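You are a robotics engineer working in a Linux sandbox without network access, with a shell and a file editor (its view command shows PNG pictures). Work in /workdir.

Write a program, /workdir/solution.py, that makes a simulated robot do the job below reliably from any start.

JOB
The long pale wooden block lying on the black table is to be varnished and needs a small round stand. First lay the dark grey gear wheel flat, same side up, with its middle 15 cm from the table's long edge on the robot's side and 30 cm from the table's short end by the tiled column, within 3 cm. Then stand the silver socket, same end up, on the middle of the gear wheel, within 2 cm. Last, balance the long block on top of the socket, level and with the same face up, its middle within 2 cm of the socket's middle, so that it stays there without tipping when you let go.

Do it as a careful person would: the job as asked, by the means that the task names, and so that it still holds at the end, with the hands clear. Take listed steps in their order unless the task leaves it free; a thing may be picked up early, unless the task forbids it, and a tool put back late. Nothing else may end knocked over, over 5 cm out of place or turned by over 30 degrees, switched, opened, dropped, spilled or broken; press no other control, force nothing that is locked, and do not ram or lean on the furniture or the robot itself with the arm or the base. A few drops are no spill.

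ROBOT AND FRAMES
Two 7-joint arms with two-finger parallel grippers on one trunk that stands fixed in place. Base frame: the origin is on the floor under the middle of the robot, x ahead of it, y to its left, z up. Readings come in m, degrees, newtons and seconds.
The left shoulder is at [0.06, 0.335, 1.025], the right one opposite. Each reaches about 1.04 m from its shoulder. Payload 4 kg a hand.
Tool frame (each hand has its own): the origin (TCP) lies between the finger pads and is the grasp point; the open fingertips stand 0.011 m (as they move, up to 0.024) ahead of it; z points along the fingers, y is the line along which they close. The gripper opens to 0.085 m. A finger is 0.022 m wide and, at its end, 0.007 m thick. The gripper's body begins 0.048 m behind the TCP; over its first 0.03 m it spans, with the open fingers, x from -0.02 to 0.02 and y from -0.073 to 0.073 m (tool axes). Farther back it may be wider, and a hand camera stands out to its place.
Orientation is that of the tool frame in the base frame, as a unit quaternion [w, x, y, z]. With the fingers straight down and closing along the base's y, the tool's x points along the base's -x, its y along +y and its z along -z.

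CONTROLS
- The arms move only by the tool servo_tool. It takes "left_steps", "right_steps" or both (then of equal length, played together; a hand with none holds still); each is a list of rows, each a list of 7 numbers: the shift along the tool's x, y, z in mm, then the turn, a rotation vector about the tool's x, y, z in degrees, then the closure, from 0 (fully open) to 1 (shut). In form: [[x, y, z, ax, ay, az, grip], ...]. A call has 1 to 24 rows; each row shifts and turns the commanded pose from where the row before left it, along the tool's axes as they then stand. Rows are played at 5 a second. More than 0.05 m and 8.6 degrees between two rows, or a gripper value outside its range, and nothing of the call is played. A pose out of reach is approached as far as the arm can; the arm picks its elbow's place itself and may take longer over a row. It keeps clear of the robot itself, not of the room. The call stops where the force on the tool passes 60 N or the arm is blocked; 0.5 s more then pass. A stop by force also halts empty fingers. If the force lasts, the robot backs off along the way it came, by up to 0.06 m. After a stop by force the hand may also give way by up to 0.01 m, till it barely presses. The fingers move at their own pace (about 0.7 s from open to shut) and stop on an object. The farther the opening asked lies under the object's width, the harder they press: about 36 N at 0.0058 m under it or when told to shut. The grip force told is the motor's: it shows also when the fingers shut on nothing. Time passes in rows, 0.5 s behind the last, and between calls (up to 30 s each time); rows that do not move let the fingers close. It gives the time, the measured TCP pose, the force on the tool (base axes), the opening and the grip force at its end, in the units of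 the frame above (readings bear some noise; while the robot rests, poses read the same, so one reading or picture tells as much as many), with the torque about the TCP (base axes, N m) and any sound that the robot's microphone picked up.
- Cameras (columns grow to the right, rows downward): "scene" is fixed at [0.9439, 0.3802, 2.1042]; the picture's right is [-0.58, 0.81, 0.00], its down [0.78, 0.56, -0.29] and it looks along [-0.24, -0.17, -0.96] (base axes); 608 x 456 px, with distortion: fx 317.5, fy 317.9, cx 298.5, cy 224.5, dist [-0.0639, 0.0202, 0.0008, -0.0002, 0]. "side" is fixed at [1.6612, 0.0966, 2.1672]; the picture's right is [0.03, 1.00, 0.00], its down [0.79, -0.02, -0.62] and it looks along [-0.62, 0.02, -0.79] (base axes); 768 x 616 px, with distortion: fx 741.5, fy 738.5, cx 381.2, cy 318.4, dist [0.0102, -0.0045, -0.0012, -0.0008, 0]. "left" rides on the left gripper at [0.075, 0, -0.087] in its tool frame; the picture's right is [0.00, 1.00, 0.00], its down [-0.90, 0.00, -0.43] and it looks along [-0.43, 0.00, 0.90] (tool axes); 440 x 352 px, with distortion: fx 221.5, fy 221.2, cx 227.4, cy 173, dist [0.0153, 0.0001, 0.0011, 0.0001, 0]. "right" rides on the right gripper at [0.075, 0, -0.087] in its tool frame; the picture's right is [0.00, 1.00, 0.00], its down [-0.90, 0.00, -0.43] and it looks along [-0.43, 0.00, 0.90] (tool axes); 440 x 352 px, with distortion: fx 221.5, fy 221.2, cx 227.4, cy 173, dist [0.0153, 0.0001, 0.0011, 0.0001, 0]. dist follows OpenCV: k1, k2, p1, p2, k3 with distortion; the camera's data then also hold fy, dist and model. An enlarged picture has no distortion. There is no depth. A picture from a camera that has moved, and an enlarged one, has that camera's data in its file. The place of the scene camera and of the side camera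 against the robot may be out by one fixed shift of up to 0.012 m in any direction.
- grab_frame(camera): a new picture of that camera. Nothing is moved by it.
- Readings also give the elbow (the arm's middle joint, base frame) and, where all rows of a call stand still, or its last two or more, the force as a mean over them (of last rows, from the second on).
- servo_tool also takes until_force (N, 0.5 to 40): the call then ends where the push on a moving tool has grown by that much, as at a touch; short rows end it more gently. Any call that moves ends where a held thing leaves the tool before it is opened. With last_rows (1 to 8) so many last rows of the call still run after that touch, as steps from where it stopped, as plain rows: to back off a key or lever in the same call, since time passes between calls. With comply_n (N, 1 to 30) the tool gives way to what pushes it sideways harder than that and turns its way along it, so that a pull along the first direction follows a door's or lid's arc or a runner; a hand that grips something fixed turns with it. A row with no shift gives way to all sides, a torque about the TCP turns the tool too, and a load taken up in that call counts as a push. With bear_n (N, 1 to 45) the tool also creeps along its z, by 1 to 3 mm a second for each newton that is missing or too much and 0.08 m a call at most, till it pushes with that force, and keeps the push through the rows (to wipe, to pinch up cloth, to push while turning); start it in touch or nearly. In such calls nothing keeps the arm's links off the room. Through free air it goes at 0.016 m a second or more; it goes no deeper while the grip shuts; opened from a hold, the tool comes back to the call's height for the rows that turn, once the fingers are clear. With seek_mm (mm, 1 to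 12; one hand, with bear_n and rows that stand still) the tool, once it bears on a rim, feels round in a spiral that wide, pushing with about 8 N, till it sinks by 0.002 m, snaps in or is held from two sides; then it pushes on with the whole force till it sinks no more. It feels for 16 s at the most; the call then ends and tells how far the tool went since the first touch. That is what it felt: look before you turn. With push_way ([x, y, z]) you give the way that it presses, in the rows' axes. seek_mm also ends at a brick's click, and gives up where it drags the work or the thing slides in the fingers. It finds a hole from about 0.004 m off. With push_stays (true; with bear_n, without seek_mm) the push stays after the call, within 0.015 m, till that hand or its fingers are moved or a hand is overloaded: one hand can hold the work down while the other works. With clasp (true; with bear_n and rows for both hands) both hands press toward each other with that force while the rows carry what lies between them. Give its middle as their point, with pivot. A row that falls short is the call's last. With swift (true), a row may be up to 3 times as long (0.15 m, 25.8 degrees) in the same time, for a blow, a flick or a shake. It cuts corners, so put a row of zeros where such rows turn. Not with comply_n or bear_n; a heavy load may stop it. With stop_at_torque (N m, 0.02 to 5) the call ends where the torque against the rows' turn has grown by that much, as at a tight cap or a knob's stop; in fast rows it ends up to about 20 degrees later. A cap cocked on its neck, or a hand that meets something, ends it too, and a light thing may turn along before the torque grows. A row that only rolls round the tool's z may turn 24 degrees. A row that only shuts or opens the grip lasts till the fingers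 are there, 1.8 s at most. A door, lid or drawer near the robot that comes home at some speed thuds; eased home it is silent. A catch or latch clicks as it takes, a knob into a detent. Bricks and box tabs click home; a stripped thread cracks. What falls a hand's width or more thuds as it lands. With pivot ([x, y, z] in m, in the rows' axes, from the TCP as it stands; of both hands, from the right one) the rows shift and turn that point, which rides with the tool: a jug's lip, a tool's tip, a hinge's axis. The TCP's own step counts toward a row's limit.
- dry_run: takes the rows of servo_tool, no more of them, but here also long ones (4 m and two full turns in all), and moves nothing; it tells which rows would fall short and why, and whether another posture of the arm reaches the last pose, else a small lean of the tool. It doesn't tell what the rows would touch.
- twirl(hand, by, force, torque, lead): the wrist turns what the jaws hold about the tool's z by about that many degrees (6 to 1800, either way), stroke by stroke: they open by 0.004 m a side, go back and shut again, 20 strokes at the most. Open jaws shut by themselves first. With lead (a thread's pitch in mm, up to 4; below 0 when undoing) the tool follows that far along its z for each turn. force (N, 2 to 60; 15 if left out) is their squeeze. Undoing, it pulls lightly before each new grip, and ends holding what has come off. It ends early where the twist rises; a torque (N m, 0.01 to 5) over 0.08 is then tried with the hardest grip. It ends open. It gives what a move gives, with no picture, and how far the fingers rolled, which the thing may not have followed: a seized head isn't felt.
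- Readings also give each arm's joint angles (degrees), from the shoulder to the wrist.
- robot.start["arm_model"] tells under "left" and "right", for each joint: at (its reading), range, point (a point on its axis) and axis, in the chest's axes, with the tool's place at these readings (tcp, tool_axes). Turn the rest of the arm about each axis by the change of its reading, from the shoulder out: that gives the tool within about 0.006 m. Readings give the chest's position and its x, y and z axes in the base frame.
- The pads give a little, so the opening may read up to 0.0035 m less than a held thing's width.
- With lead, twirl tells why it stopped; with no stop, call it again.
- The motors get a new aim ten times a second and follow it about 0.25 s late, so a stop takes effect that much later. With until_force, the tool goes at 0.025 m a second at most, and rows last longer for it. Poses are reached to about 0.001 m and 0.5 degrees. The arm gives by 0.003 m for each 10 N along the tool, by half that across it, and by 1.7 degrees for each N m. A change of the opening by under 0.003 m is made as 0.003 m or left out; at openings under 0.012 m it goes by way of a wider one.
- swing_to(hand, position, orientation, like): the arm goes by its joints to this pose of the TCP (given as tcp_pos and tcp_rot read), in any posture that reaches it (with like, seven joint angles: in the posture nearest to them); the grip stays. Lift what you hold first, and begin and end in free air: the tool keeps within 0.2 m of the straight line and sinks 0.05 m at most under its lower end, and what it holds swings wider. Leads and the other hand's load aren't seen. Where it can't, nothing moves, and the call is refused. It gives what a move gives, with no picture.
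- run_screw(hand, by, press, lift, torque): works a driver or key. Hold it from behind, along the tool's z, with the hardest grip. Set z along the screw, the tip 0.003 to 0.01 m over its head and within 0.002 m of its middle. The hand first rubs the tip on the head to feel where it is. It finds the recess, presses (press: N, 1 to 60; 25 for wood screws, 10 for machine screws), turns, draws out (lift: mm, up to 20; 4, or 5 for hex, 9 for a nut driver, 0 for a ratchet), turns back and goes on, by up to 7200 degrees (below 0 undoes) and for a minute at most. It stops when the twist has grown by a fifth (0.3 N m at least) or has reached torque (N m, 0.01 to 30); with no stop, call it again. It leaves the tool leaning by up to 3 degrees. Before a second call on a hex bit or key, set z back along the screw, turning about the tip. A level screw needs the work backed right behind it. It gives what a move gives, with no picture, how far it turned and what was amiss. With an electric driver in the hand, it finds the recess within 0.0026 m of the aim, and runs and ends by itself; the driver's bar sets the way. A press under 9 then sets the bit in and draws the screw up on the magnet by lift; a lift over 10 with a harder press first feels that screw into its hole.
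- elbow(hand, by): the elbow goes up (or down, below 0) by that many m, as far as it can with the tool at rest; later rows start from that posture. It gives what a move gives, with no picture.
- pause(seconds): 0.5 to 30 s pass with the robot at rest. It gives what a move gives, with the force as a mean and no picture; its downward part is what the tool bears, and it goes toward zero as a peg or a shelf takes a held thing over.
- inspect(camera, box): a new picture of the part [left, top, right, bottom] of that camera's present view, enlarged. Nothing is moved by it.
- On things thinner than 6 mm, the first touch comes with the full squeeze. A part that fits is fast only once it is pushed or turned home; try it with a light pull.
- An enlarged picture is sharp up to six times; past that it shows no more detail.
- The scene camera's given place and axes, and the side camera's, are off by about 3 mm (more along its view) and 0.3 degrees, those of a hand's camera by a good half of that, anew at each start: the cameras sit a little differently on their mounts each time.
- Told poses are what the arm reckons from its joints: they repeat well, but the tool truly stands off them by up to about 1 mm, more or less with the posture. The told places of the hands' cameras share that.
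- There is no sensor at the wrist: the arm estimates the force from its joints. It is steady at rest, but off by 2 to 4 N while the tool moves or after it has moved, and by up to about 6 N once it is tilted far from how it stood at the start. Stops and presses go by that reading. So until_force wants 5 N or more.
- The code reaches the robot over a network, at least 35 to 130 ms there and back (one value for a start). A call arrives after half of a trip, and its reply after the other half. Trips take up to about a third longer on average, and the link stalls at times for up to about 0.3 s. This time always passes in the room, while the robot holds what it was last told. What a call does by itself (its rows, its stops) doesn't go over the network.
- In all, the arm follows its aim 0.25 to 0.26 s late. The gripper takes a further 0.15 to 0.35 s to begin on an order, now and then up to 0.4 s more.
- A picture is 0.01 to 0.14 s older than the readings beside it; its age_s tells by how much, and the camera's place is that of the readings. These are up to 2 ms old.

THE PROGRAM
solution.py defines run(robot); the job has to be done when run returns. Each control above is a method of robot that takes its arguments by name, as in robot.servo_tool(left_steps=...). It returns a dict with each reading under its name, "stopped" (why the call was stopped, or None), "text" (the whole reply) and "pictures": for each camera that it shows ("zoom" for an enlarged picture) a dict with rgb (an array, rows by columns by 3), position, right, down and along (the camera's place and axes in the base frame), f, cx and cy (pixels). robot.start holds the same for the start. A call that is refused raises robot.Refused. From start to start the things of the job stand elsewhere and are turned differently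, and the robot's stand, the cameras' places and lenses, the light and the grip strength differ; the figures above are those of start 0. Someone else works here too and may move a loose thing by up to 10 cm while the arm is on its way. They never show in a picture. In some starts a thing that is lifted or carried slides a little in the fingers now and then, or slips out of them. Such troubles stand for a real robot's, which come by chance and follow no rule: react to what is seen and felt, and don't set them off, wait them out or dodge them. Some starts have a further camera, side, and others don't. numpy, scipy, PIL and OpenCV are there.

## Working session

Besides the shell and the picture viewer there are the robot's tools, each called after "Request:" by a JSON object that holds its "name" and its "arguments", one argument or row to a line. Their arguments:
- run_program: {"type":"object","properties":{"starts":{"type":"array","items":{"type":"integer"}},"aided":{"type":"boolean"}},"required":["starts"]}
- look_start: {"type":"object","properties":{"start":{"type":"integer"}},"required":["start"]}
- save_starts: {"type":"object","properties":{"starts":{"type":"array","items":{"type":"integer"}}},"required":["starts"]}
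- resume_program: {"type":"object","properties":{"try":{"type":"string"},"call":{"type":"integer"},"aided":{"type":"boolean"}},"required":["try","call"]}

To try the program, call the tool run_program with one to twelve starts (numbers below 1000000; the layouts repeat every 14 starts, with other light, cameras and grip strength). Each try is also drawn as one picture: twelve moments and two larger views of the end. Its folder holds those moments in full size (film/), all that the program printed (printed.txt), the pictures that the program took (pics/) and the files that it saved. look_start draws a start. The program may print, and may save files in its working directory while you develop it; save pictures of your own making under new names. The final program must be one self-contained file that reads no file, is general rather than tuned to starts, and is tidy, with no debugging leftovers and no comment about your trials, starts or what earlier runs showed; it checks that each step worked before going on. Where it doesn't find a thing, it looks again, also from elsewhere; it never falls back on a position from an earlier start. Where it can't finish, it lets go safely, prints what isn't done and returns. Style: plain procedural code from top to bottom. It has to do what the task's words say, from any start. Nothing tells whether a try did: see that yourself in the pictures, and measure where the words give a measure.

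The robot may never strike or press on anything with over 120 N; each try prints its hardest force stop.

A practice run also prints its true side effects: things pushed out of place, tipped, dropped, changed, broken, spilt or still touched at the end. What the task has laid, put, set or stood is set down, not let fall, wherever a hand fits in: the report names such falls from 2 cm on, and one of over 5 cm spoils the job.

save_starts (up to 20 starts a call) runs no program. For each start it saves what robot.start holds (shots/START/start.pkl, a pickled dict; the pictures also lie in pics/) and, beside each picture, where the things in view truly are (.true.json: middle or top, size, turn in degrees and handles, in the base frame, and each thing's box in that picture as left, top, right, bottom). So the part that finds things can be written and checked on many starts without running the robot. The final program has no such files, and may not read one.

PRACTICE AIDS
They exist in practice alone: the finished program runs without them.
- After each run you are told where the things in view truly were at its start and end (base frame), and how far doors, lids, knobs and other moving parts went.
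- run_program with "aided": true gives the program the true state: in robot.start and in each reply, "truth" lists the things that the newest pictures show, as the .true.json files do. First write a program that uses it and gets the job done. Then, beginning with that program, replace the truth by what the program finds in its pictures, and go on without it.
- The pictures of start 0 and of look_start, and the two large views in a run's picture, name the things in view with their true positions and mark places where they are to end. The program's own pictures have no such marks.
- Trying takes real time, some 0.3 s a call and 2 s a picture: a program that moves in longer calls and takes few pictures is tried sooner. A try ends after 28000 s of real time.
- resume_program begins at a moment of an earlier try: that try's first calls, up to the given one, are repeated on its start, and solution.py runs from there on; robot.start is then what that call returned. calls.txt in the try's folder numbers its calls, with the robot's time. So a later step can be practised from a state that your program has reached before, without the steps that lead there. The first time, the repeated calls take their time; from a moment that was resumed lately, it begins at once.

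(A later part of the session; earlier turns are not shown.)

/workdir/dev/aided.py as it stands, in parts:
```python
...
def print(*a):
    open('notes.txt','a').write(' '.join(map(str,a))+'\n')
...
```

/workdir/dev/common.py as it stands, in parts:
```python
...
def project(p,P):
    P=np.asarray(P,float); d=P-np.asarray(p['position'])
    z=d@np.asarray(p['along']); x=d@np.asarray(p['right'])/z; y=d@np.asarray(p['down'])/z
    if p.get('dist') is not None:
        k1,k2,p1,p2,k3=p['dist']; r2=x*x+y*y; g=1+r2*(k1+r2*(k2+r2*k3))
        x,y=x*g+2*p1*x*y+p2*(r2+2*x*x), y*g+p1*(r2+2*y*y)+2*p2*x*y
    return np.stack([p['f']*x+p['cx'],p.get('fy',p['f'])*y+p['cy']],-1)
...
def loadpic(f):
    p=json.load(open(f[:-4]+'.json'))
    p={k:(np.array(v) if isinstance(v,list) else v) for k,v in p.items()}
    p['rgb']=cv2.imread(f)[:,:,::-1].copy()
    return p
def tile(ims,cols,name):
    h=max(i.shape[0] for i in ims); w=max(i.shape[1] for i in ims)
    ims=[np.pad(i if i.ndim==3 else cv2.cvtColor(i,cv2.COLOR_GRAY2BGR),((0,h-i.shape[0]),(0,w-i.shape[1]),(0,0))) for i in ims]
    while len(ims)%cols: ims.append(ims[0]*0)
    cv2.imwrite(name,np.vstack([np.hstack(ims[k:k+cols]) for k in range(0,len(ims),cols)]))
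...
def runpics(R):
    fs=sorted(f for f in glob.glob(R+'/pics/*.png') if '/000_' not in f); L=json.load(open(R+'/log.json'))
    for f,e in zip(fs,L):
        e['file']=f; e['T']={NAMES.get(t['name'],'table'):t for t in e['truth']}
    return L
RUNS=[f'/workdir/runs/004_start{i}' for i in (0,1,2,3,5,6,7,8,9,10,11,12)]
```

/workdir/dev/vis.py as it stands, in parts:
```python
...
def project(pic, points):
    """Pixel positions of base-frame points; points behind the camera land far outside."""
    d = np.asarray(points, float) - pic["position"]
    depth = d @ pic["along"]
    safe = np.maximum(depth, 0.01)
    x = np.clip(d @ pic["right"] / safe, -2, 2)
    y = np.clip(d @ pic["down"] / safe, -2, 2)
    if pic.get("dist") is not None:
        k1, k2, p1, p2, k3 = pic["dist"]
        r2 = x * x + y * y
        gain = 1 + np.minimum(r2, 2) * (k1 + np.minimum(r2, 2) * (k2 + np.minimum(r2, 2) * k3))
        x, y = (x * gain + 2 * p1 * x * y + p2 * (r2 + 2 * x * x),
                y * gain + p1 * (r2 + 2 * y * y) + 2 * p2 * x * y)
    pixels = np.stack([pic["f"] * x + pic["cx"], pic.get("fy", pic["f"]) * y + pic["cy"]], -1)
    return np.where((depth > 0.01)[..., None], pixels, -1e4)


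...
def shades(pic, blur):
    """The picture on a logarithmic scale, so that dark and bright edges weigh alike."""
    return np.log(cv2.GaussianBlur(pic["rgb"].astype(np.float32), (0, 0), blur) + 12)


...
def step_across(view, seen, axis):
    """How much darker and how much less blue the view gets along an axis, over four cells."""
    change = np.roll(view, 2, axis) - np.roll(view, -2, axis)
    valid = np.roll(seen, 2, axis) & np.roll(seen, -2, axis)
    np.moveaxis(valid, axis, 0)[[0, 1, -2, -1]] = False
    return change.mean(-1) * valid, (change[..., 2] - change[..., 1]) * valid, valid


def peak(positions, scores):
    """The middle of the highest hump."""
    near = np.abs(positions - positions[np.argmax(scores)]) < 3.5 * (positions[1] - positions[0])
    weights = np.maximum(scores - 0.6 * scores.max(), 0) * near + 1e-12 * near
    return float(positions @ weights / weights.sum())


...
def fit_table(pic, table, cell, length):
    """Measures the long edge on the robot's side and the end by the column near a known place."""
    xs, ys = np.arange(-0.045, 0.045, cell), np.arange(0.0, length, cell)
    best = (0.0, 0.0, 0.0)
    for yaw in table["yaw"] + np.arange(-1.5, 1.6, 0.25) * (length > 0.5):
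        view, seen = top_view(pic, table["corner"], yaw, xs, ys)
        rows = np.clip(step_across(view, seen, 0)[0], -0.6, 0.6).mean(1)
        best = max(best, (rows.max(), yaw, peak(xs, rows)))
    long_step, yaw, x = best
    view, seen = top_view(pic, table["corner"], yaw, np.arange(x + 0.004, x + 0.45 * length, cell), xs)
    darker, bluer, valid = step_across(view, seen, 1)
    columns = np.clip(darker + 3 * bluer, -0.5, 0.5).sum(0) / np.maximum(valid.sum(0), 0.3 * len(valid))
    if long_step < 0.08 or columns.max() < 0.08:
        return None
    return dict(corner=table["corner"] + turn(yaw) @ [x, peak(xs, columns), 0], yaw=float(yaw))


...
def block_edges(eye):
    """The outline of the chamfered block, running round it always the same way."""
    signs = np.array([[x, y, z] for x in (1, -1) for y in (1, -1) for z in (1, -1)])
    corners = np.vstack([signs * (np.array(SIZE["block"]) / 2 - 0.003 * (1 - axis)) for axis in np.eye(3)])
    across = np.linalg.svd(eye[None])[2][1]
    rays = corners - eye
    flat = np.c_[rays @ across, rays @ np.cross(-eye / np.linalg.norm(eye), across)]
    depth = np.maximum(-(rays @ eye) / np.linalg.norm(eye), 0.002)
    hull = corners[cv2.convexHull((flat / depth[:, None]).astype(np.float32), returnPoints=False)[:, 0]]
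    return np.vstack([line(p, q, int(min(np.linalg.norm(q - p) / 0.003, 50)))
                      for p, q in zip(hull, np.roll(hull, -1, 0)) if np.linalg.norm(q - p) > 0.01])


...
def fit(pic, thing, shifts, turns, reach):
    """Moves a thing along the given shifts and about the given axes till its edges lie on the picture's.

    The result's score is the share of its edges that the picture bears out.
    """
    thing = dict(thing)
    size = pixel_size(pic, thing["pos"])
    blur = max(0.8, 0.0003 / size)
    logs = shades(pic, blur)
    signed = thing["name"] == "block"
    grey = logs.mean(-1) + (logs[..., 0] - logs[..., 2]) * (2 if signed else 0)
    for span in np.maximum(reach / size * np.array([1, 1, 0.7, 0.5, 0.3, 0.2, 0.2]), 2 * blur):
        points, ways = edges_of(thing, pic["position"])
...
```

View /workdir/dev/out/a.png

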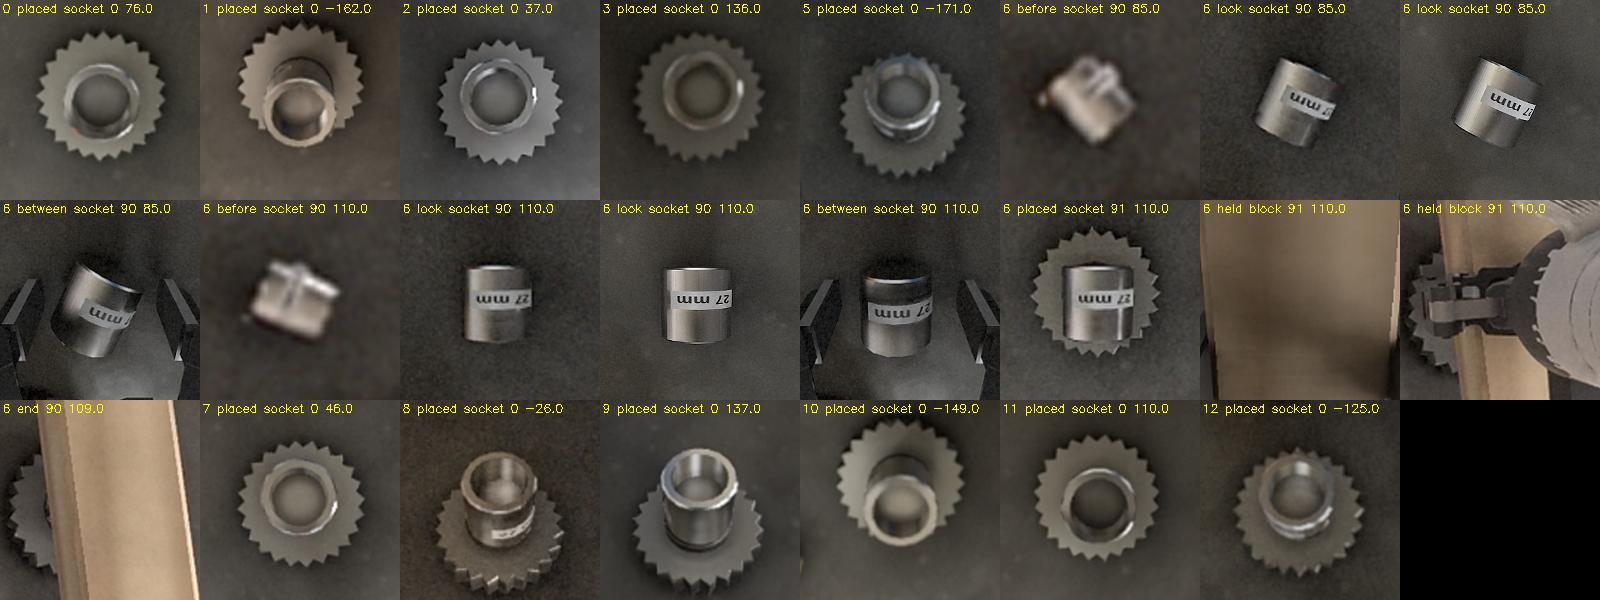

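View /workdir/dev/out/b.png

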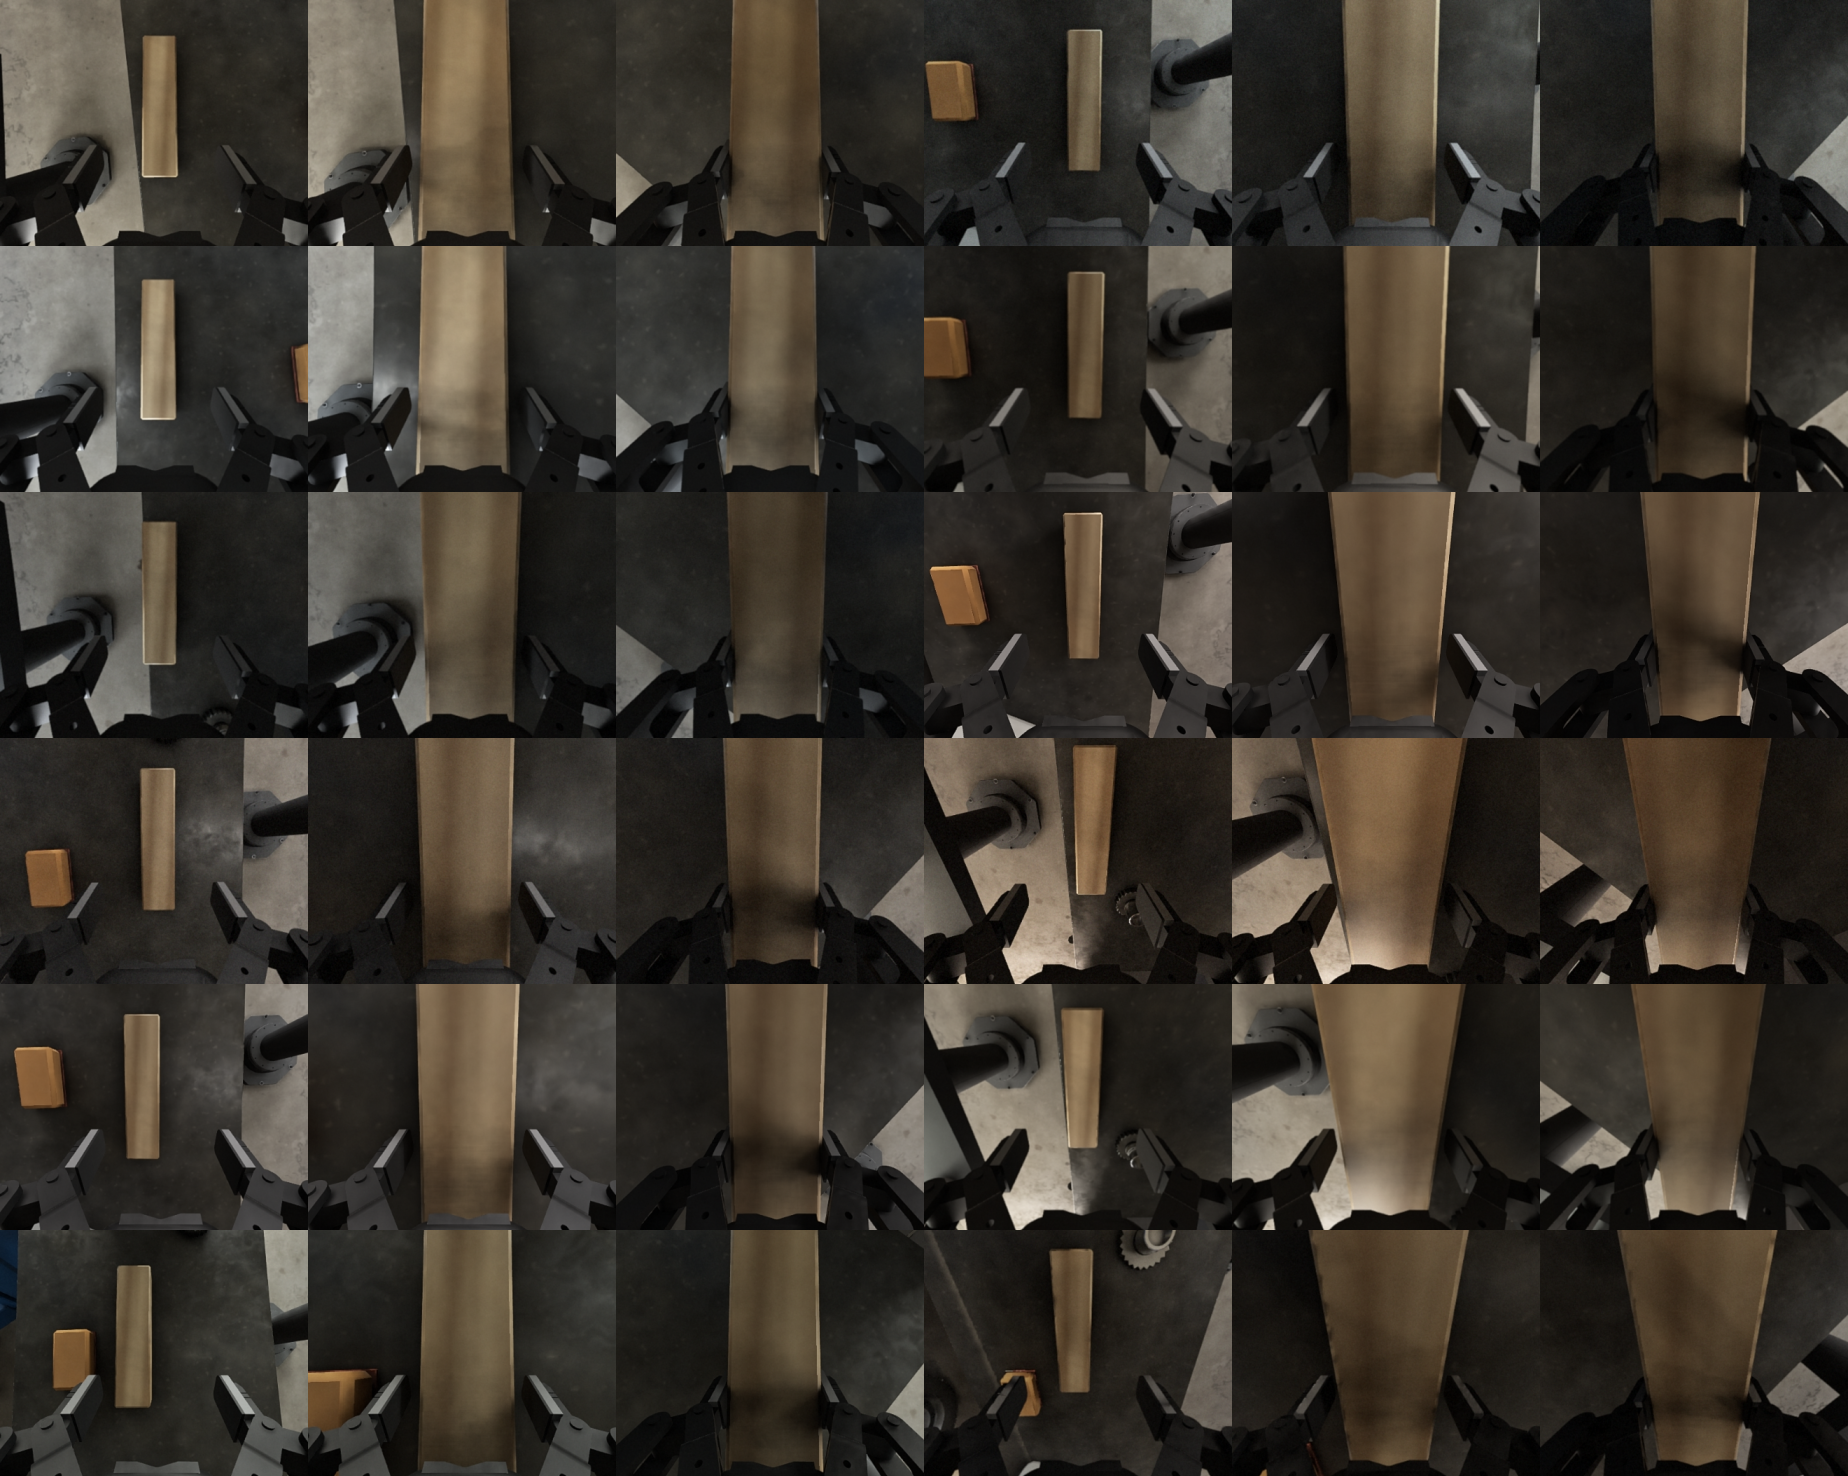

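```bash
cd /workdir && cat > dev/part1.py <<'EOF'
"""Lays the gear wheel at its place, stands the socket on it and balances the long block on top.

A thing is a dict with its name, its middle (pos) and its axes (rot) in the base frame.
A tool pose is [x, y, z, heading, tilt]: the fingers always close along a level line, and with a
positive tilt they point ahead along the heading, with the hand's camera on top.
"""
import cv2
import numpy as np
from scipy.ndimage import map_coordinates
from scipy.spatial.transform import Rotation

X, Y, Z = np.eye(3)
TABLE_Z, TABLE_DEPTH, TABLE_LENGTH = 0.80, 0.525, 1.19
SIZE = {"gear": np.array([0.079, 0.079, 0.022]), "socket": np.array([0.039, 0.039, 0.038]),
        "block": np.array([0.250, 0.060, 0.050]), "sander": np.array([0.112, 0.068, 0.035])}
ON_ITS_SIDE = np.array([[0.0, 0, 1], [0, 1, 0], [-1, 0, 0]])

STEPS = {"gear": "the gear wheel laid at its place", "socket": "the socket stood on the gear wheel",
         "block": "the long block balanced on the socket"}
GEAR_SPOT = np.array([0.15, 0.30, 0.0])
SUPPORT = {"socket": "gear", "block": "socket"}
FOOT_IN_STACK = {"gear": 0.0, "socket": 0.026, "block": 0.064}
TOLERANCE = {"gear": 0.018, "socket": 0.010, "block": 0.010}


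# ---------------------------------------------------------------- geometry

def turn(degrees, axis=Z):
    return Rotation.from_rotvec(np.radians(degrees) * axis).as_matrix()


def heading_of(way):
    return np.degrees(np.arctan2(way[1], way[0]))


def apart(a, b):
    """The level distance between two points."""
    return np.hypot(a[0] - b[0], a[1] - b[1])


def is_upright(thing):
    return thing["rot"][2, 2] > np.cos(np.radians(8))


def inside_table(table, points):
    """How far points lie inside the table's edges."""
    x, y, _ = np.moveaxis((points - table["corner"]) @ table["rot"], -1, 0)
    return np.minimum(np.minimum(x, TABLE_DEPTH - x), np.minimum(y, TABLE_LENGTH - y))


def on_table(table, x, y):
    """The point x from the long edge on the robot's side and y from the end by the column."""
    return table["corner"] + table["rot"] @ [x, y, 0]


# ---------------------------------------------------------------- pictures

def project(pic, points):
    """Pixel positions of base-frame points; points behind the camera land far outside."""
    rays = points - pic["position"]
    depth = rays @ pic["along"]
    x = np.clip(rays @ pic["right"] / np.maximum(depth, 0.01), -2, 2)
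    y = np.clip(rays @ pic["down"] / np.maximum(depth, 0.01), -2, 2)
    if pic.get("dist") is not None:
        k1, k2, p1, p2, k3 = pic["dist"]
        r2 = np.minimum(x * x + y * y, 2)
        gain = 1 + r2 * (k1 + r2 * (k2 + r2 * k3))
        x, y = (x * gain + 2 * p1 * x * y + p2 * (r2 + 2 * x * x),
                y * gain + p1 * (r2 + 2 * y * y) + 2 * p2 * x * y)
    pixels = np.stack([pic["f"] * x + pic["cx"], pic.get("fy", pic["f"]) * y + pic["cy"]], -1)
    return np.where((depth > 0.01)[..., None], pixels, -1e4)


def in_picture(pic, pixels):
    height, width = pic["rgb"].shape[:2]
    return ((pixels > 2) & (pixels < [width - 3, height - 3])).all(-1)


def pixel_size(pic, point):
    return max((point - pic["position"]) @ pic["along"], 0.03) / pic["f"]


def shades(pic, blur):
    """The picture on a logarithmic scale, so that dark and bright edges weigh alike."""
    return np.log(cv2.GaussianBlur(pic["rgb"].astype(np.float32), (0, 0), blur) + 12)


def plane_view(pic, origin, rot, xs, ys):
    """The picture laid onto a grid along the first two axes of rot, and the cells that it covers."""
    grid = origin + xs[:, None, None] * rot[:, 0] + ys[None, :, None] * rot[:, 1]
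    pixels = project(pic, grid).astype(np.float32)
    seen = in_picture(pic, pixels)
    blur = max(0.5, 0.5 * (xs[1] - xs[0]) / pixel_size(pic, grid[seen].mean(0) if seen.any() else origin))
    return cv2.remap(shades(pic, blur), pixels[..., 0], pixels[..., 1], cv2.INTER_LINEAR), seen


def edge_field(view, seen):
    """Edge directions as doubled angles, clear edges counting about 1 and grain about 0."""
    grey = cv2.GaussianBlur(view.mean(-1), (0, 0), 0.6)
    slope = cv2.Sobel(grey, cv2.CV_32F, 1, 0) + 1j * cv2.Sobel(grey, cv2.CV_32F, 0, 1)
    seen = cv2.erode(seen.astype(np.uint8), np.ones((5, 5), np.uint8)) > 0
    grain = np.median(np.abs(slope[seen])) if seen.any() else 1.0
    return (slope ** 2 / (np.abs(slope) ** 2 + (2 * grain + 0.01) ** 2) * seen).astype(np.complex64)


def peak(positions, scores):
    """The middle of the highest hump."""
    near = np.abs(positions - positions[np.argmax(scores)]) < 3.5 * (positions[1] - positions[0])
    weights = (np.maximum(scores - 0.6 * scores.max(), 0) + 1e-12) * near
    return float(positions @ weights / weights.sum())


def centre_on_fingers(pic, place, rot):
    """Shifts a hand camera sideways so that the open fingers stand evenly about the tool."""
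    cell = 0.0004
    view, seen = plane_view(pic, place + 0.011 * rot[:, 0], rot[:, [2, 1]],
                            np.arange(-0.032, 0.012, cell), np.arange(-170, 171) * cell)
    field = edge_field(view, seen)
    right, mirrored = field[:, 260:320], field[:, ::-1]
    shifts = np.arange(-20, 21)
    likeness = np.array([(np.roll(field, -k, 1)[:, 260:320] * np.roll(mirrored, k, 1)[:, 260:320]).real.mean()
                         for k in shifts])
    return dict(pic, position=pic["position"] - peak(shifts * cell, likeness) * rot[:, 1])


# ---------------------------------------------------------------- finding the table

def step_across(view, seen, axis):
    """How much darker and how much less blue the view gets along an axis, over four cells."""
    change = np.roll(view, 2, axis) - np.roll(view, -2, axis)
    valid = np.roll(seen, 2, axis) & np.roll(seen, -2, axis)
    np.moveaxis(valid, axis, 0)[[0, 1, -2, -1]] = False
    return change.mean(-1) * valid, (change[..., 2] - change[..., 1]) * valid, valid


def rough_table(pic):
    """Where a dark rectangle of the table's size lies best on the edges in a wide picture."""
    cell = 0.006
    xs, ys = np.arange(-0.35, 0.90, cell), np.arange(-1.0, 1.4, cell)
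    deep, long = round(TABLE_DEPTH / cell), round(TABLE_LENGTH / cell)
    origin = np.array([0.5, 0.0, TABLE_Z])
    best_score, best = -np.inf, None
    for yaw in range(-25, 26):
        view, seen = plane_view(pic, origin, turn(yaw), xs, ys)
        inward = step_across(view, seen, 0)[0]
        darker, bluer, _ = step_across(view, seen, 1)
        sides = np.cumsum(np.clip(inward, -0.4, 0.4)[:-deep] + np.clip(-inward, -0.1, 0.3)[deep:], 1)
        ends = np.cumsum(np.clip(darker + 3 * bluer, -0.4, 0.4)[:, :-long] + np.clip(-darker, -0.1, 0.3)[:, long:], 0)
        clutter = np.cumsum(np.cumsum(np.minimum(np.hypot(inward, darker), 0.5), 0), 1)
        clutter = clutter[deep - 4:-4] - clutter[4:4 - deep]
        score = (sides[:, long:] - sides[:, :-long] + 1.5 * (ends[deep:] - ends[:-deep])
                 - 0.02 * (clutter[:, deep:deep - long] - clutter[:, 4:4 - long]))
        i, j = np.unravel_index(np.argmax(score), score.shape)
        if score[i, j] > best_score:
            best_score, best = score[i, j], dict(corner=origin + turn(yaw) @ [xs[i], ys[j], 0], rot=turn(yaw))
    return best


def fit_table(pic, table, cell, length, yaws):
    """Measures the long edge on the robot's side and the end by the column near a known place."""
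    across = np.arange(-0.045, 0.045, cell)
    trials = []
    for yaw in yaws:
        view, seen = plane_view(pic, table["corner"], turn(yaw) @ table["rot"], across, np.arange(0, length, cell))
        rows = np.clip(step_across(view, seen, 0)[0], -0.6, 0.6).mean(1)
        trials.append((rows.max(), yaw, peak(across, rows)))
    contrast, yaw, x = max(trials)
    rot = turn(yaw) @ table["rot"]
    view, seen = plane_view(pic, table["corner"], rot, x + np.arange(0.004, 0.45 * length, cell), across)
    darker, bluer, valid = step_across(view, seen, 1)
    columns = np.clip(darker + 3 * bluer, -0.5, 0.5).sum(0) / np.maximum(valid.sum(0), 0.3 * len(valid))
    if min(contrast, columns.max()) < 0.08:
        return None
    return dict(corner=table["corner"] + rot @ [x, peak(across, columns), 0], rot=rot)


# ---------------------------------------------------------------- finding the things

def circle(radius, z, count):
    """Rows of a point on a circle and the direction of the circle there."""
    a = np.linspace(0, 2 * np.pi, count, endpoint=False)
    return np.c_[radius * np.cos(a), radius * np.sin(a), np.full(count, z), -np.sin(a), np.cos(a), 0 * a]


def line(start, end, count):
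    way = (end - start) / np.linalg.norm(end - start)
    return np.c_[start + np.outer((np.arange(count) + 0.5) / count, end - start), np.tile(way, (count, 1))]


def gear_edges():
    a = np.arange(49) * np.pi / 24
    radius = np.where(np.arange(49) % 2, 0.0342, 0.0387)
    teeth = np.c_[radius * np.cos(a), radius * np.sin(a), np.full(49, 0.0035)]
    return (np.vstack([line(p, q, 2) for p, q in zip(teeth, teeth[1:])]),
            np.vstack([circle(0.011, 0.011, 16), circle(0.0194, 0.0105, 16)]))


def socket_edges(eye, standing):
    mouth = circle(0.0146, 0.019, 40)
    if standing:
        return circle(0.0185, 0.0188, 40), mouth
    outline = []
    for sign in (1, -1):
        rim = circle(0.0190, sign * 0.0183, 36)
        outline.append(rim if sign * eye[2] > 0.019 else rim[rim[:, :2] @ eye[:2] > 0])
        a = np.arctan2(eye[1], eye[0]) + sign * np.arccos(0.0194 / max(np.hypot(*eye[:2]), 0.02))
        x, y = 0.0194 * np.cos(a), 0.0194 * np.sin(a)
        outline.append(line(np.array([x, y, -0.017]), np.array([x, y, 0.017]), 16))
    return np.vstack(outline), mouth if eye[2] > 0.3 * np.linalg.norm(eye) else mouth[:0]


def block_edges(eye):
    """The outline of the chamfered block, running round it always the same way."""
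    signs = np.array([[x, y, z] for x in (1, -1) for y in (1, -1) for z in (1, -1)])
    corners = np.vstack([signs * (SIZE["block"] / 2 - 0.003 * (1 - axis)) for axis in (X, Y, Z)])
    rays = corners - eye
    flat = rays[:, :2] / np.maximum(-rays[:, 2:], 0.002)
    hull = corners[cv2.convexHull(flat.astype(np.float32), returnPoints=False)[:, 0]]
    sides = [line(p, q, int(np.linalg.norm(q - p) / 0.003))
             for p, q in zip(hull, np.roll(hull, -1, 0)) if np.linalg.norm(q - p) > 0.01]
    edges = np.vstack(sides)
    return edges[np.abs(edges[:, 3]) > 0.7], edges[np.abs(edges[:, 3]) <= 0.7]


def edges_of(thing, eye):
    """Points on the edges that show from the eye, their directions, and which of them are details.

    The details are the gear's hub, the socket's mouth and the block's ends.
    """
    eye = (eye - thing["pos"]) @ thing["rot"]
    if thing["name"] == "gear":
        outline, details = gear_edges()
    elif thing["name"] == "socket":
        outline, details = socket_edges(eye, thing["rot"][2, 2] > 0.7)
    else:
        outline, details = block_edges(eye)
    edges = np.vstack([outline, details])
    return (thing["pos"] + edges[:, :3] @ thing["rot"].T, edges[:, 3:] @ thing["rot"].T,
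            np.arange(len(edges)) >= len(outline))


def fit(pic, thing, shifts, turns, reach):
    """Moves a thing along the given shifts and about the given axes till its edges lie on the picture's.

    The result tells what share of its outline and of its details the picture bears out.
    """
    thing = dict(thing)
    size = pixel_size(pic, thing["pos"])
    blur = max(0.8, 0.0003 / size)
    logs = shades(pic, blur)
    wooden = thing["name"] == "block"
    grey = logs.mean(-1) + (2 * (logs[..., 0] - logs[..., 2]) if wooden else 0)
    for span in np.maximum(reach / size * np.array([1, 1, 0.7, 0.5, 0.3, 0.2, 0.1]), 2 * blur):
        points, ways, detail = edges_of(thing, pic["position"])
        shown = in_picture(pic, project(pic, points))
        if shown.sum() < 20:
            return dict(thing, outline=0.0, details=0.0, score=0.0)
        points, ways, detail = points[shown], ways[shown], detail[shown]
        pixels = project(pic, points)
        along = project(pic, points + 1e-4 * ways) - pixels
        along /= np.maximum(np.linalg.norm(along, axis=1, keepdims=True), 1e-9)
        normal = along[:, ::-1] * [1, -1]
        offsets = np.arange(-span, span + 0.01, 0.25 * blur)
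        probe = pixels[:, None] + offsets[:, None] * normal[:, None]
        across, lengthwise = [map_coordinates(grey, (probe - blur / 2 * way[:, None]).T[::-1], order=1, mode="nearest").T
                              - map_coordinates(grey, (probe + blur / 2 * way[:, None]).T[::-1], order=1, mode="nearest").T
                              for way in (normal, along)]
        strength = np.maximum((-across if wooden else np.abs(across)) - np.abs(lengthwise), 0)
        best = np.argmax(strength * np.exp(-0.7 * (offsets / span) ** 2), 1)
        miss, height = offsets[best], strength[np.arange(len(best)), best]
        weight = height ** 2 / (height ** 2 + (0.06 if wooden else 0.015) ** 2)
        motions = list(shifts) + [np.cross(way, points - thing["pos"]) / 0.03 for way in turns]
        jacobian = np.stack([((project(pic, points + 1e-5 * m) - pixels) * normal).sum(1) / 1e-5 for m in motions], 1)
        step = np.zeros(len(motions))
        for _ in range(4):
            trust = weight / (1 + ((miss - jacobian @ step) / (0.35 * span)) ** 2)
            step = np.linalg.solve(jacobian.T @ (trust[:, None] * jacobian) + 0.02 / size ** 2 * np.eye(len(step)),
                                   jacobian.T @ (trust * miss))
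        thing["pos"] = thing["pos"] + step[:len(shifts)] @ np.reshape(shifts, (-1, 3))
        spin = step[len(shifts):] @ np.reshape(turns, (-1, 3)) / 0.03
        thing["rot"] = Rotation.from_rotvec(spin).as_matrix() @ thing["rot"]
    borne = weight * (np.abs(miss - jacobian @ step) < max(0.6 * span, (0.002 if wooden else 0.0007) / size))
    return dict(thing, outline=borne[~detail].sum() / max((~detail).sum(), 20),
                details=borne[detail].sum() / max(detail.sum(), 10), score=borne.mean())


def slide(pic, guesses, reach):
    """Slides guesses of a round thing over the level about their place; returns the four best places."""
    cell, middle, eye = 0.001, guesses[0]["pos"], pic["position"]
    count, rim = int(reach / cell), 45
    axis = np.arange(-count - rim, count + rim + 1) * cell
    side = 2 * count + 1
    fields, totals = {}, np.zeros((len(guesses), side, side), np.float32)
    for guess, total in zip(guesses, totals):
        points, ways, _ = edges_of(guess, eye)
        top = round(points[:, 2].max(), 3)
        levels = np.round(top + 0.007 * np.round((points[:, 2] - top) / 0.007), 3)
        rays = points - eye
        cells = np.round((eye + rays * ((levels - eye[2]) / rays[:, 2])[:, None] - middle)[:, :2] / cell)
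        flat = ways - rays * (ways[:, 2] / rays[:, 2])[:, None]
        wanted = -np.exp(2j * np.arctan2(flat[:, 0], flat[:, 1])) / len(points)
        for level, (i, j), way in zip(levels, np.clip(cells, -rim, rim).astype(int) + rim, wanted.astype(np.complex64)):
            if level not in fields:
                field = edge_field(*plane_view(pic, np.r_[middle[:2], level], np.eye(3), axis, axis))
                fields[level] = field.real.copy(), field.imag.copy()
            total += way.real * fields[level][0][i:i + side, j:j + side]
            total += way.imag * fields[level][1][i:i + side, j:j + side]
    best, found = totals.max(0), []
    for _ in range(4):
        i, j = np.unravel_index(np.argmax(best), best.shape)
        found.append(dict(guesses[np.argmax(totals[:, i, j])], match=best[i, j],
                          pos=middle + [(i - count) * cell, (j - count) * cell, 0]))
        cv2.circle(best, (int(j), int(i)), 12, -1, -1)
    return found


def warm_patch(pic, table, name, middle, reach, other=None):
    """The place where a box of a thing's size covers the most wood colour, leaving out another box."""
    cell = 0.005
    axis = np.arange(-reach - 0.15, reach + 0.15, cell)
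    view, seen = plane_view(pic, middle, np.eye(3), axis, axis)
    grid = middle + axis[:, None, None] * X + axis[None, :, None] * Y
    inside = inside_table(table, grid)
    if (seen & (inside > 0)).sum() < 100:
        return dict(name=name, pos=middle, rot=np.eye(3), match=0.0)
    view = view - np.median(view[seen & (inside > 0)], 0)
    warm = np.clip((view[..., 0] - view[..., 2] - 0.05) / 0.12, 0, 1) * (view[..., 0] > 0.1) * seen * (inside > -0.08)
    if other is not None:
        warm *= (np.abs((grid - other["pos"]) @ other["rot"])[..., :2] > SIZE[other["name"]][:2] / 2 + 0.01).any(-1)
    stencil = np.stack(np.meshgrid(*[np.arange(-30, 31) * cell] * 2, indexing="ij"), -1)
    best = dict(match=-np.inf)
    for yaw in range(0, 180, 4):
        beyond = (np.abs(stencil @ turn(yaw)[:2, :2]) - SIZE[name][:2] / 2).max(-1)
        box, band = beyond < 0, (beyond > 0) & (beyond < 0.02)
        score = cv2.filter2D(warm.astype(np.float32), -1, box / box.sum() - 0.3 * band / band.sum(),
                             borderType=cv2.BORDER_CONSTANT) * (inside > -0.03)
        i, j = np.unravel_index(np.argmax(score), score.shape)
        if score[i, j] > best["match"]:
            best = dict(name=name, pos=grid[i, j], rot=turn(yaw), match=score[i, j])
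    return best


def has_black_middle(pic, thing):
    """Tells the gear's bore from the socket's mouth, in which the socket's floor shows."""
    axis = np.arange(-0.03, 0.0301, 0.002)
    grey = plane_view(pic, thing["pos"] + 0.019 * Z, np.eye(3), axis, axis)[0].mean(-1)
    radius = np.hypot(axis[:, None], axis)
    return np.median(grey[radius < 0.007]) - np.median(grey[radius > 0.022])
EOF
cat > dev/ev7.py <<'EOF'
import sys,time; sys.path.insert(0,'/workdir/dev')
from common import load,tile,loadpic,runpics,RUNS
from part1 import *
from collections import defaultdict
np.set_printoptions(suppress=True,precision=2,linewidth=200)
def tcp(r,h):
    q=r[h+'_tcp_rot']; return np.array(r[h+'_tcp_pos']),Rotation.from_quat([*q[1:],q[0]]).as_matrix()
O=defaultdict(list)
for R in RUNS:
    L=runpics(R); top=L[0]['T']['table']['top']; table=dict(corner=np.array([top[0]-0.2625,top[1]-0.595,0.8]),rot=np.eye(3)); s=int(R.split('start')[1])
    for e in L:
        if e['zoom']: continue
        p=loadpic(e['file'])
        if e['tag'] in('look gear','placed gear','between gear'):
            P,M=tcp(e['r'],e['cam']); tr=np.array(e['T']['gear']['centre'])
            if np.linalg.norm(tr-P)>0.03 and e['tag']=='between gear': continue
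            p2=centre_on_fingers(p,P,M); sh=(p2['position']-p['position'])@M[:,1]
            g=slide(p2,[dict(name='gear',pos=tr,rot=turn(a)) for a in (0,3.75,7.5,11.25)],0.02)[0]; q=fit(p2,g,[X,Y],[Z],0.002)
            O[e['tag']].append([s,sh*1000,*((q['pos']-tr)@M*1000),g['match'],q['outline'],q['details']])
        if e['tag'] in('parked','look block','placed block'):
            T=e['T']['block']; tr=np.array(T['centre']); t0=time.time()
            mid=on_table(table,0.26,0.595)+0.025*Z if e['tag']=='parked' else np.r_[tr[:2]+0.02,tr[2]]
            g=warm_patch(p,table,'block',mid,0.55 if e['tag']=='parked' else 0.12)
            q=fit(p,g,[X,Y],[Z],0.015) if e['tag']=='parked' else fit(p,g,[X,Y,Z],[Z,g['rot'][:,1]],0.015)
            O[e['tag']].append([s,g['match'],*((g['pos']-tr)*1000)[:2],*((q['pos']-tr)*1000),(heading_of(q['rot'][:,0])-T['yaw']+90)%180-90,np.degrees(np.arccos(q['rot'][2,2])),q['outline'],q['details'],time.time()-t0])
            if e['tag']=='parked':
                d=warm_patch(p,table,'sander',mid,0.55,q); O['sander'].append([s,d['match'],*((d['pos']-on_table(table,0.395,0.59))*1000)[:2],heading_of(d['rot'][:,0])])
for k in O: print(k); print(np.array(O[k]))
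EOF
python3 dev/ev7.py
```

```text
parked
[[  0.     0.91  -2.5   -3.     2.87  -5.08   0.    -0.35    nan   0.9    0.9    0.16]
 [  1.     0.93  -9.5  -15.    -6.25 -16.22   0.    -0.81   0.     0.94   0.86   0.15]
 [  2.     0.95   5.5  -15.     7.42 -14.71   0.    -0.07   0.     0.96   0.93   0.15]
 [  3.     0.95 -10.5    3.    -8.18  -2.07   0.     0.06   0.     0.97   0.9    0.15]
 [  5.     0.97   1.5    3.    -0.31   1.59   0.     0.21   0.     0.95   0.95   0.15]
 [  6.     0.95   3.5    8.     2.2    3.84   0.     0.22   0.     0.97   0.95   0.15]
 [  7.     0.93   3.5  -14.     6.41 -11.67   0.    -0.24   0.     0.94   0.89   0.15]
 [  8.     0.94  -6.5    6.    -1.7   -1.06   0.    -0.78   0.     0.95   0.77   0.15]
 [  9.     0.94  -1.5   -7.    -3.08  -7.05   0.     0.43   0.     0.96   0.94   0.14]
 [ 10.     0.95 -13.5    6.    -8.7    2.9    0.    -0.13   0.     0.95   0.76   0.14]
 [ 11.     0.95  -7.5    4.    -7.65  -0.56   0.    -0.32   0.     0.95   0.95   0.15]
 [ 12.     0.94 -10.5  -12.    -8.18 -10.63   0.     0.55   0.     0.95   0.95   0.15]]
sander
[[  0.     0.97   5.    -5.    96.  ]
 [  1.     0.96  -5.   -15.    88.  ]
 [  2.     0.97  10.   -15.    88.  ]
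 [  3.     0.96 -10.    -5.    88.  ]
 [  5.     0.94  -5.     0.    84.  ]
 [  6.     0.96   5.     0.    92.  ]
 [  7.     0.96   5.   -10.    92.  ]
 [  8.     0.96   0.    -5.    88.  ]
 [  9.     0.95  -5.   -10.    88.  ]
 [ 10.     0.97  -5.     0.    92.  ]
 [ 11.     0.97  -5.     0.    88.  ]
 [ 12.     0.97  -5.   -10.    92.  ]]
look gear
[[ 0.    0.42 -1.28  0.66 -0.11  0.75  0.44  0.93]
 [ 0.    0.01 -1.15  0.57 -0.1   0.7   0.39  0.96]
 [ 1.    0.66  0.05 -0.61  0.04  0.83  0.76  0.8 ]
 [ 2.    2.55  3.14 -0.3   2.22  0.81  0.59  0.93]
 [ 3.    2.24  2.42 -1.42  1.4   0.73  0.58  0.95]
 [ 5.   -1.41 -0.54 -0.77 -0.1   0.75  0.8   0.9 ]
 [ 6.   -0.44  2.19 -0.3   0.8   0.78  0.44  0.77]
 [ 7.    0.89 -0.23 -0.23 -0.06  0.74  0.63  0.87]
 [ 8.    1.17 -1.07 -0.69 -0.19  0.77  0.77  0.86]
 [ 8.    1.15 -1.28 -1.07 -0.23  0.53  0.8   0.96]
 [ 8.    1.3  -1.53 -0.32 -0.01  0.75  0.74  0.9 ]
 [ 9.    1.04  0.86 -1.62  0.6   0.8   0.91  0.93]
 [ 9.    1.77  0.84 -1.35  0.6   0.71  0.97  0.93]
 [ 9.    1.83  0.79 -0.76  0.46  0.81  0.91  0.89]
 [10.    0.06  1.26 -0.39  0.88  0.75  0.53  0.93]
 [11.   -0.34 -2.71 -1.1  -0.01  0.62  0.58  1.  ]
 [11.   -0.26 -2.85 -1.47  0.01  0.84  0.62  0.99]
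 [11.   -0.67 -2.58 -1.92 -0.    0.78  0.66  0.99]
 [12.    1.32  0.35 -0.01  0.42  0.6   0.69  0.93]]
between gear
[[ 0.    0.27 -4.59 -1.5  -0.39  0.37  0.37  0.49]
 [ 0.   -0.22 -4.07  0.22 -0.36  0.38  0.33  0.75]
 [ 1.    1.21 -0.24 -0.09 -0.16  0.85  0.9   0.99]
 [ 2.    2.5   1.82  0.09  1.27  0.7   0.34  0.89]
 [ 3.    2.05 -0.61 -1.68 -0.35  0.61  0.41  0.53]
 [ 5.   -0.67 -1.54 -0.32 -0.27  0.64  0.57  0.93]
 [ 6.   -0.59 -1.38  1.11 -0.51  0.44  0.37  0.46]
 [ 7.    0.63 -1.98  0.59 -0.53  0.58  0.35  0.96]
 [ 8.    0.96 -3.72 -0.2  -0.66  0.65  0.52  0.93]
 [ 8.    1.4  -3.26 -0.71 -0.58  0.45  0.5   0.93]
 [ 8.    0.99 -4.37 -0.27 -0.03  0.54  0.48  0.97]
 [ 9.    1.35  0.98 -1.33  0.68  0.68  0.99  0.95]
 [ 9.    1.39  1.48 -1.24  0.86  0.81  1.    0.96]
 [10.    0.02 -0.46  0.11 -0.32  0.61  0.33  0.83]
 [11.   -0.36 -5.38 -0.28 -0.01  0.44  0.37  0.97]
 [11.   -0.33 -5.85 -0.97  0.    0.55  0.4   1.  ]
 [11.   -0.25 -5.86 -0.84 -0.01  0.53  0.4   1.  ]
 [12.    1.27 -0.64  2.29 -0.76  0.35  0.42  0.61]]
placed gear
[[ 0.    0.35 -0.49  0.54 -0.04  0.58  0.44  0.96]
 [ 1.    0.34 -0.04  0.25 -0.03  0.84  0.82  0.96]
 [ 2.    2.5   3.34  0.02  2.35  0.77  0.56  0.92]
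 [ 3.    1.81  2.67 -1.14  1.53  0.76  0.61  0.93]
 [ 5.   -0.63 -0.89 -0.41 -0.16  0.79  0.8   0.87]
 [ 6.   -0.7   2.4   0.26  0.86  0.73  0.39  0.77]
 [ 7.    1.27 -0.03 -0.16 -0.01  0.74  0.68  0.93]
 [ 8.    1.07 -1.8  -1.15  0.    0.8   0.73  0.87]
 [10.   -0.04  1.49 -0.56  1.03  0.57  0.58  0.86]
 [11.   -0.31 -2.92 -1.53  0.    0.74  0.77  0.96]
 [12.    1.08  1.44 -0.35  1.73  0.51  0.58  0.89]]
look block
[[  0.     0.92   0.    15.    -0.46   0.39   8.66   0.03   3.83   0.97   0.97   0.07]
 [  0.     0.92   5.    15.     0.19   0.24   9.06   0.12   4.02   0.97   0.97   0.07]
 [  1.     0.94   0.    -5.     0.29  -0.71  -0.98  -0.1    0.4    0.97   0.97   0.07]
 [  2.     0.92   0.    20.    -2.24   4.12   6.19   0.14   3.09   0.97   0.97   0.07]
 [  3.     0.92   0.    10.    -0.91   0.1    8.38   0.03   4.89   0.96   0.96   0.07]
 [  5.     0.93   0.    10.     0.33   2.81   1.84  -0.2    3.51   0.91   0.96   0.07]
 [  6.     0.93   0.   -10.    -0.44  -2.78   6.86   0.2    3.1    0.98   0.97   0.07]
 [  7.     0.92   0.   -10.     2.42   2.59   1.72   0.32   1.44   0.97   0.97   0.07]
 [  8.     0.92   0.     5.    -2.07  -0.07   4.86   0.1    2.21   0.97   0.95   0.07]
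 [  9.     0.93   0.   -10.     0.62   1.42   6.48  -0.13   2.16   0.97   0.97   0.07]
 [ 10.     0.92   0.     0.    -0.58   0.18   6.72   0.16   2.15   0.95   0.94   0.07]
 [ 11.     0.91   5.     5.    -0.08  -1.69   9.24   0.41   2.77   0.98   0.98   0.07]
 [ 12.     0.93   5.    20.     1.62  -2.61  10.72  -0.22   2.82   0.97   0.96   0.07]]
placed block
[[  0.     0.92  15.    10.     0.26   0.47   9.02  -0.15   3.71   0.96   0.96   0.07]
 [  1.     0.93   0.     0.    -0.45   0.59  -0.73   0.38   3.82   0.96   0.95   0.07]
 [  2.     0.92  15.    15.     1.67   4.4    3.86   0.54   2.23   0.96   0.97   0.07]
 [  3.     0.91  10.   -15.     1.68  -2.91   7.62  -0.     0.91   0.96   0.94   0.07]
 [  5.     0.93  10.     5.     2.64   0.98   2.7    0.06   3.76   0.96   0.94   0.07]
 [  6.     0.93   5.    -5.     4.54  -5.45   9.6   -0.     0.03   0.97   0.94   0.07]
 [  7.     0.93   0.     5.     1.79   2.03   0.34   0.49   1.45   0.96   0.95   0.07]
 [  8.     0.94  -5.    -5.     2.45   5.81   6.46   0.05   1.27   0.94   0.8    0.07]
 [  9.     0.92  10.   -10.     0.77   0.94   5.08   0.42   1.41   0.96   0.94   0.07]
 [ 10.     0.93   0.     0.    -0.81   0.35   4.92   0.27   1.52   0.93   0.85   0.07]
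 [ 11.     0.91  -5.     5.     1.88  -0.1    7.42  -0.54   2.01   0.97   0.96   0.08]
 [ 12.     0.92 -10.    20.     2.01  -1.36   6.88   0.1    1.88   0.95   0.95   0.07]]/workdir/dev/ev7.py:25: RuntimeWarning: invalid value encountered in arccos
  O[e['tag']].append([s,g['match'],*((g['pos']-tr)*1000)[:2],*((q['pos']-tr)*1000),(heading_of(q['rot'][:,0])-T['yaw']+90)%180-90,np.degrees(np.arccos(q['rot'][2,2])),q['outline'],q['details'],time.time()-t0])
```

```bash
cd /workdir && cat > dev/ev8.py <<'EOF'
import sys,time; sys.path.insert(0,'/workdir/dev')
from common import load,tile,loadpic,runpics,RUNS
from part1 import *
def overlay(p,th,size=0.10,out=450):
    P=th['pos']; u,v=project(p,P); h=size/2/pixel_size(p,P); k=2*h/out
    M=np.array([[k,0,u-h],[0,k,v-h]])
    im=cv2.warpAffine((255*np.clip(1.3*(p['rgb'][:,:,::-1]/255)**0.6,0,1)).astype(np.uint8),M,(out,out),flags=cv2.INTER_CUBIC|cv2.WARP_INVERSE_MAP)
    for q in (project(p,edges_of(th,p['position'])[0])-[u-h,v-h])/k: cv2.circle(im,tuple(np.round(q).astype(int)),1,(0,255,255),-1)
    cv2.putText(im,f"{th.get('outline',0):.2f} {th.get('details',0):.2f}",(2,14),0,0.5,(0,255,255))
    return im
if __name__=='__main__':
  ims=[]
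  for R in [RUNS[i] for i in (0,2,5,10)]:
    L=runpics(R)
    for tag,z in (('look gear',False),('look gear',True),('between gear',False)):
        e=[e for e in L if e['tag']==tag and e['zoom']==z][0]; p=loadpic(e['file']); tr=np.array(e['T']['gear']['centre'])
        g=slide(p,[dict(name='gear',pos=tr,rot=turn(a)) for a in (0,3.75,7.5,11.25)],0.02)[0]; q=fit(p,g,[X,Y],[Z],0.002)
        ims.append(overlay(p,q))
  tile(ims,3,'dev/out/a.png')
EOF
python3 dev/ev8.py
```

```text
(no output)
```

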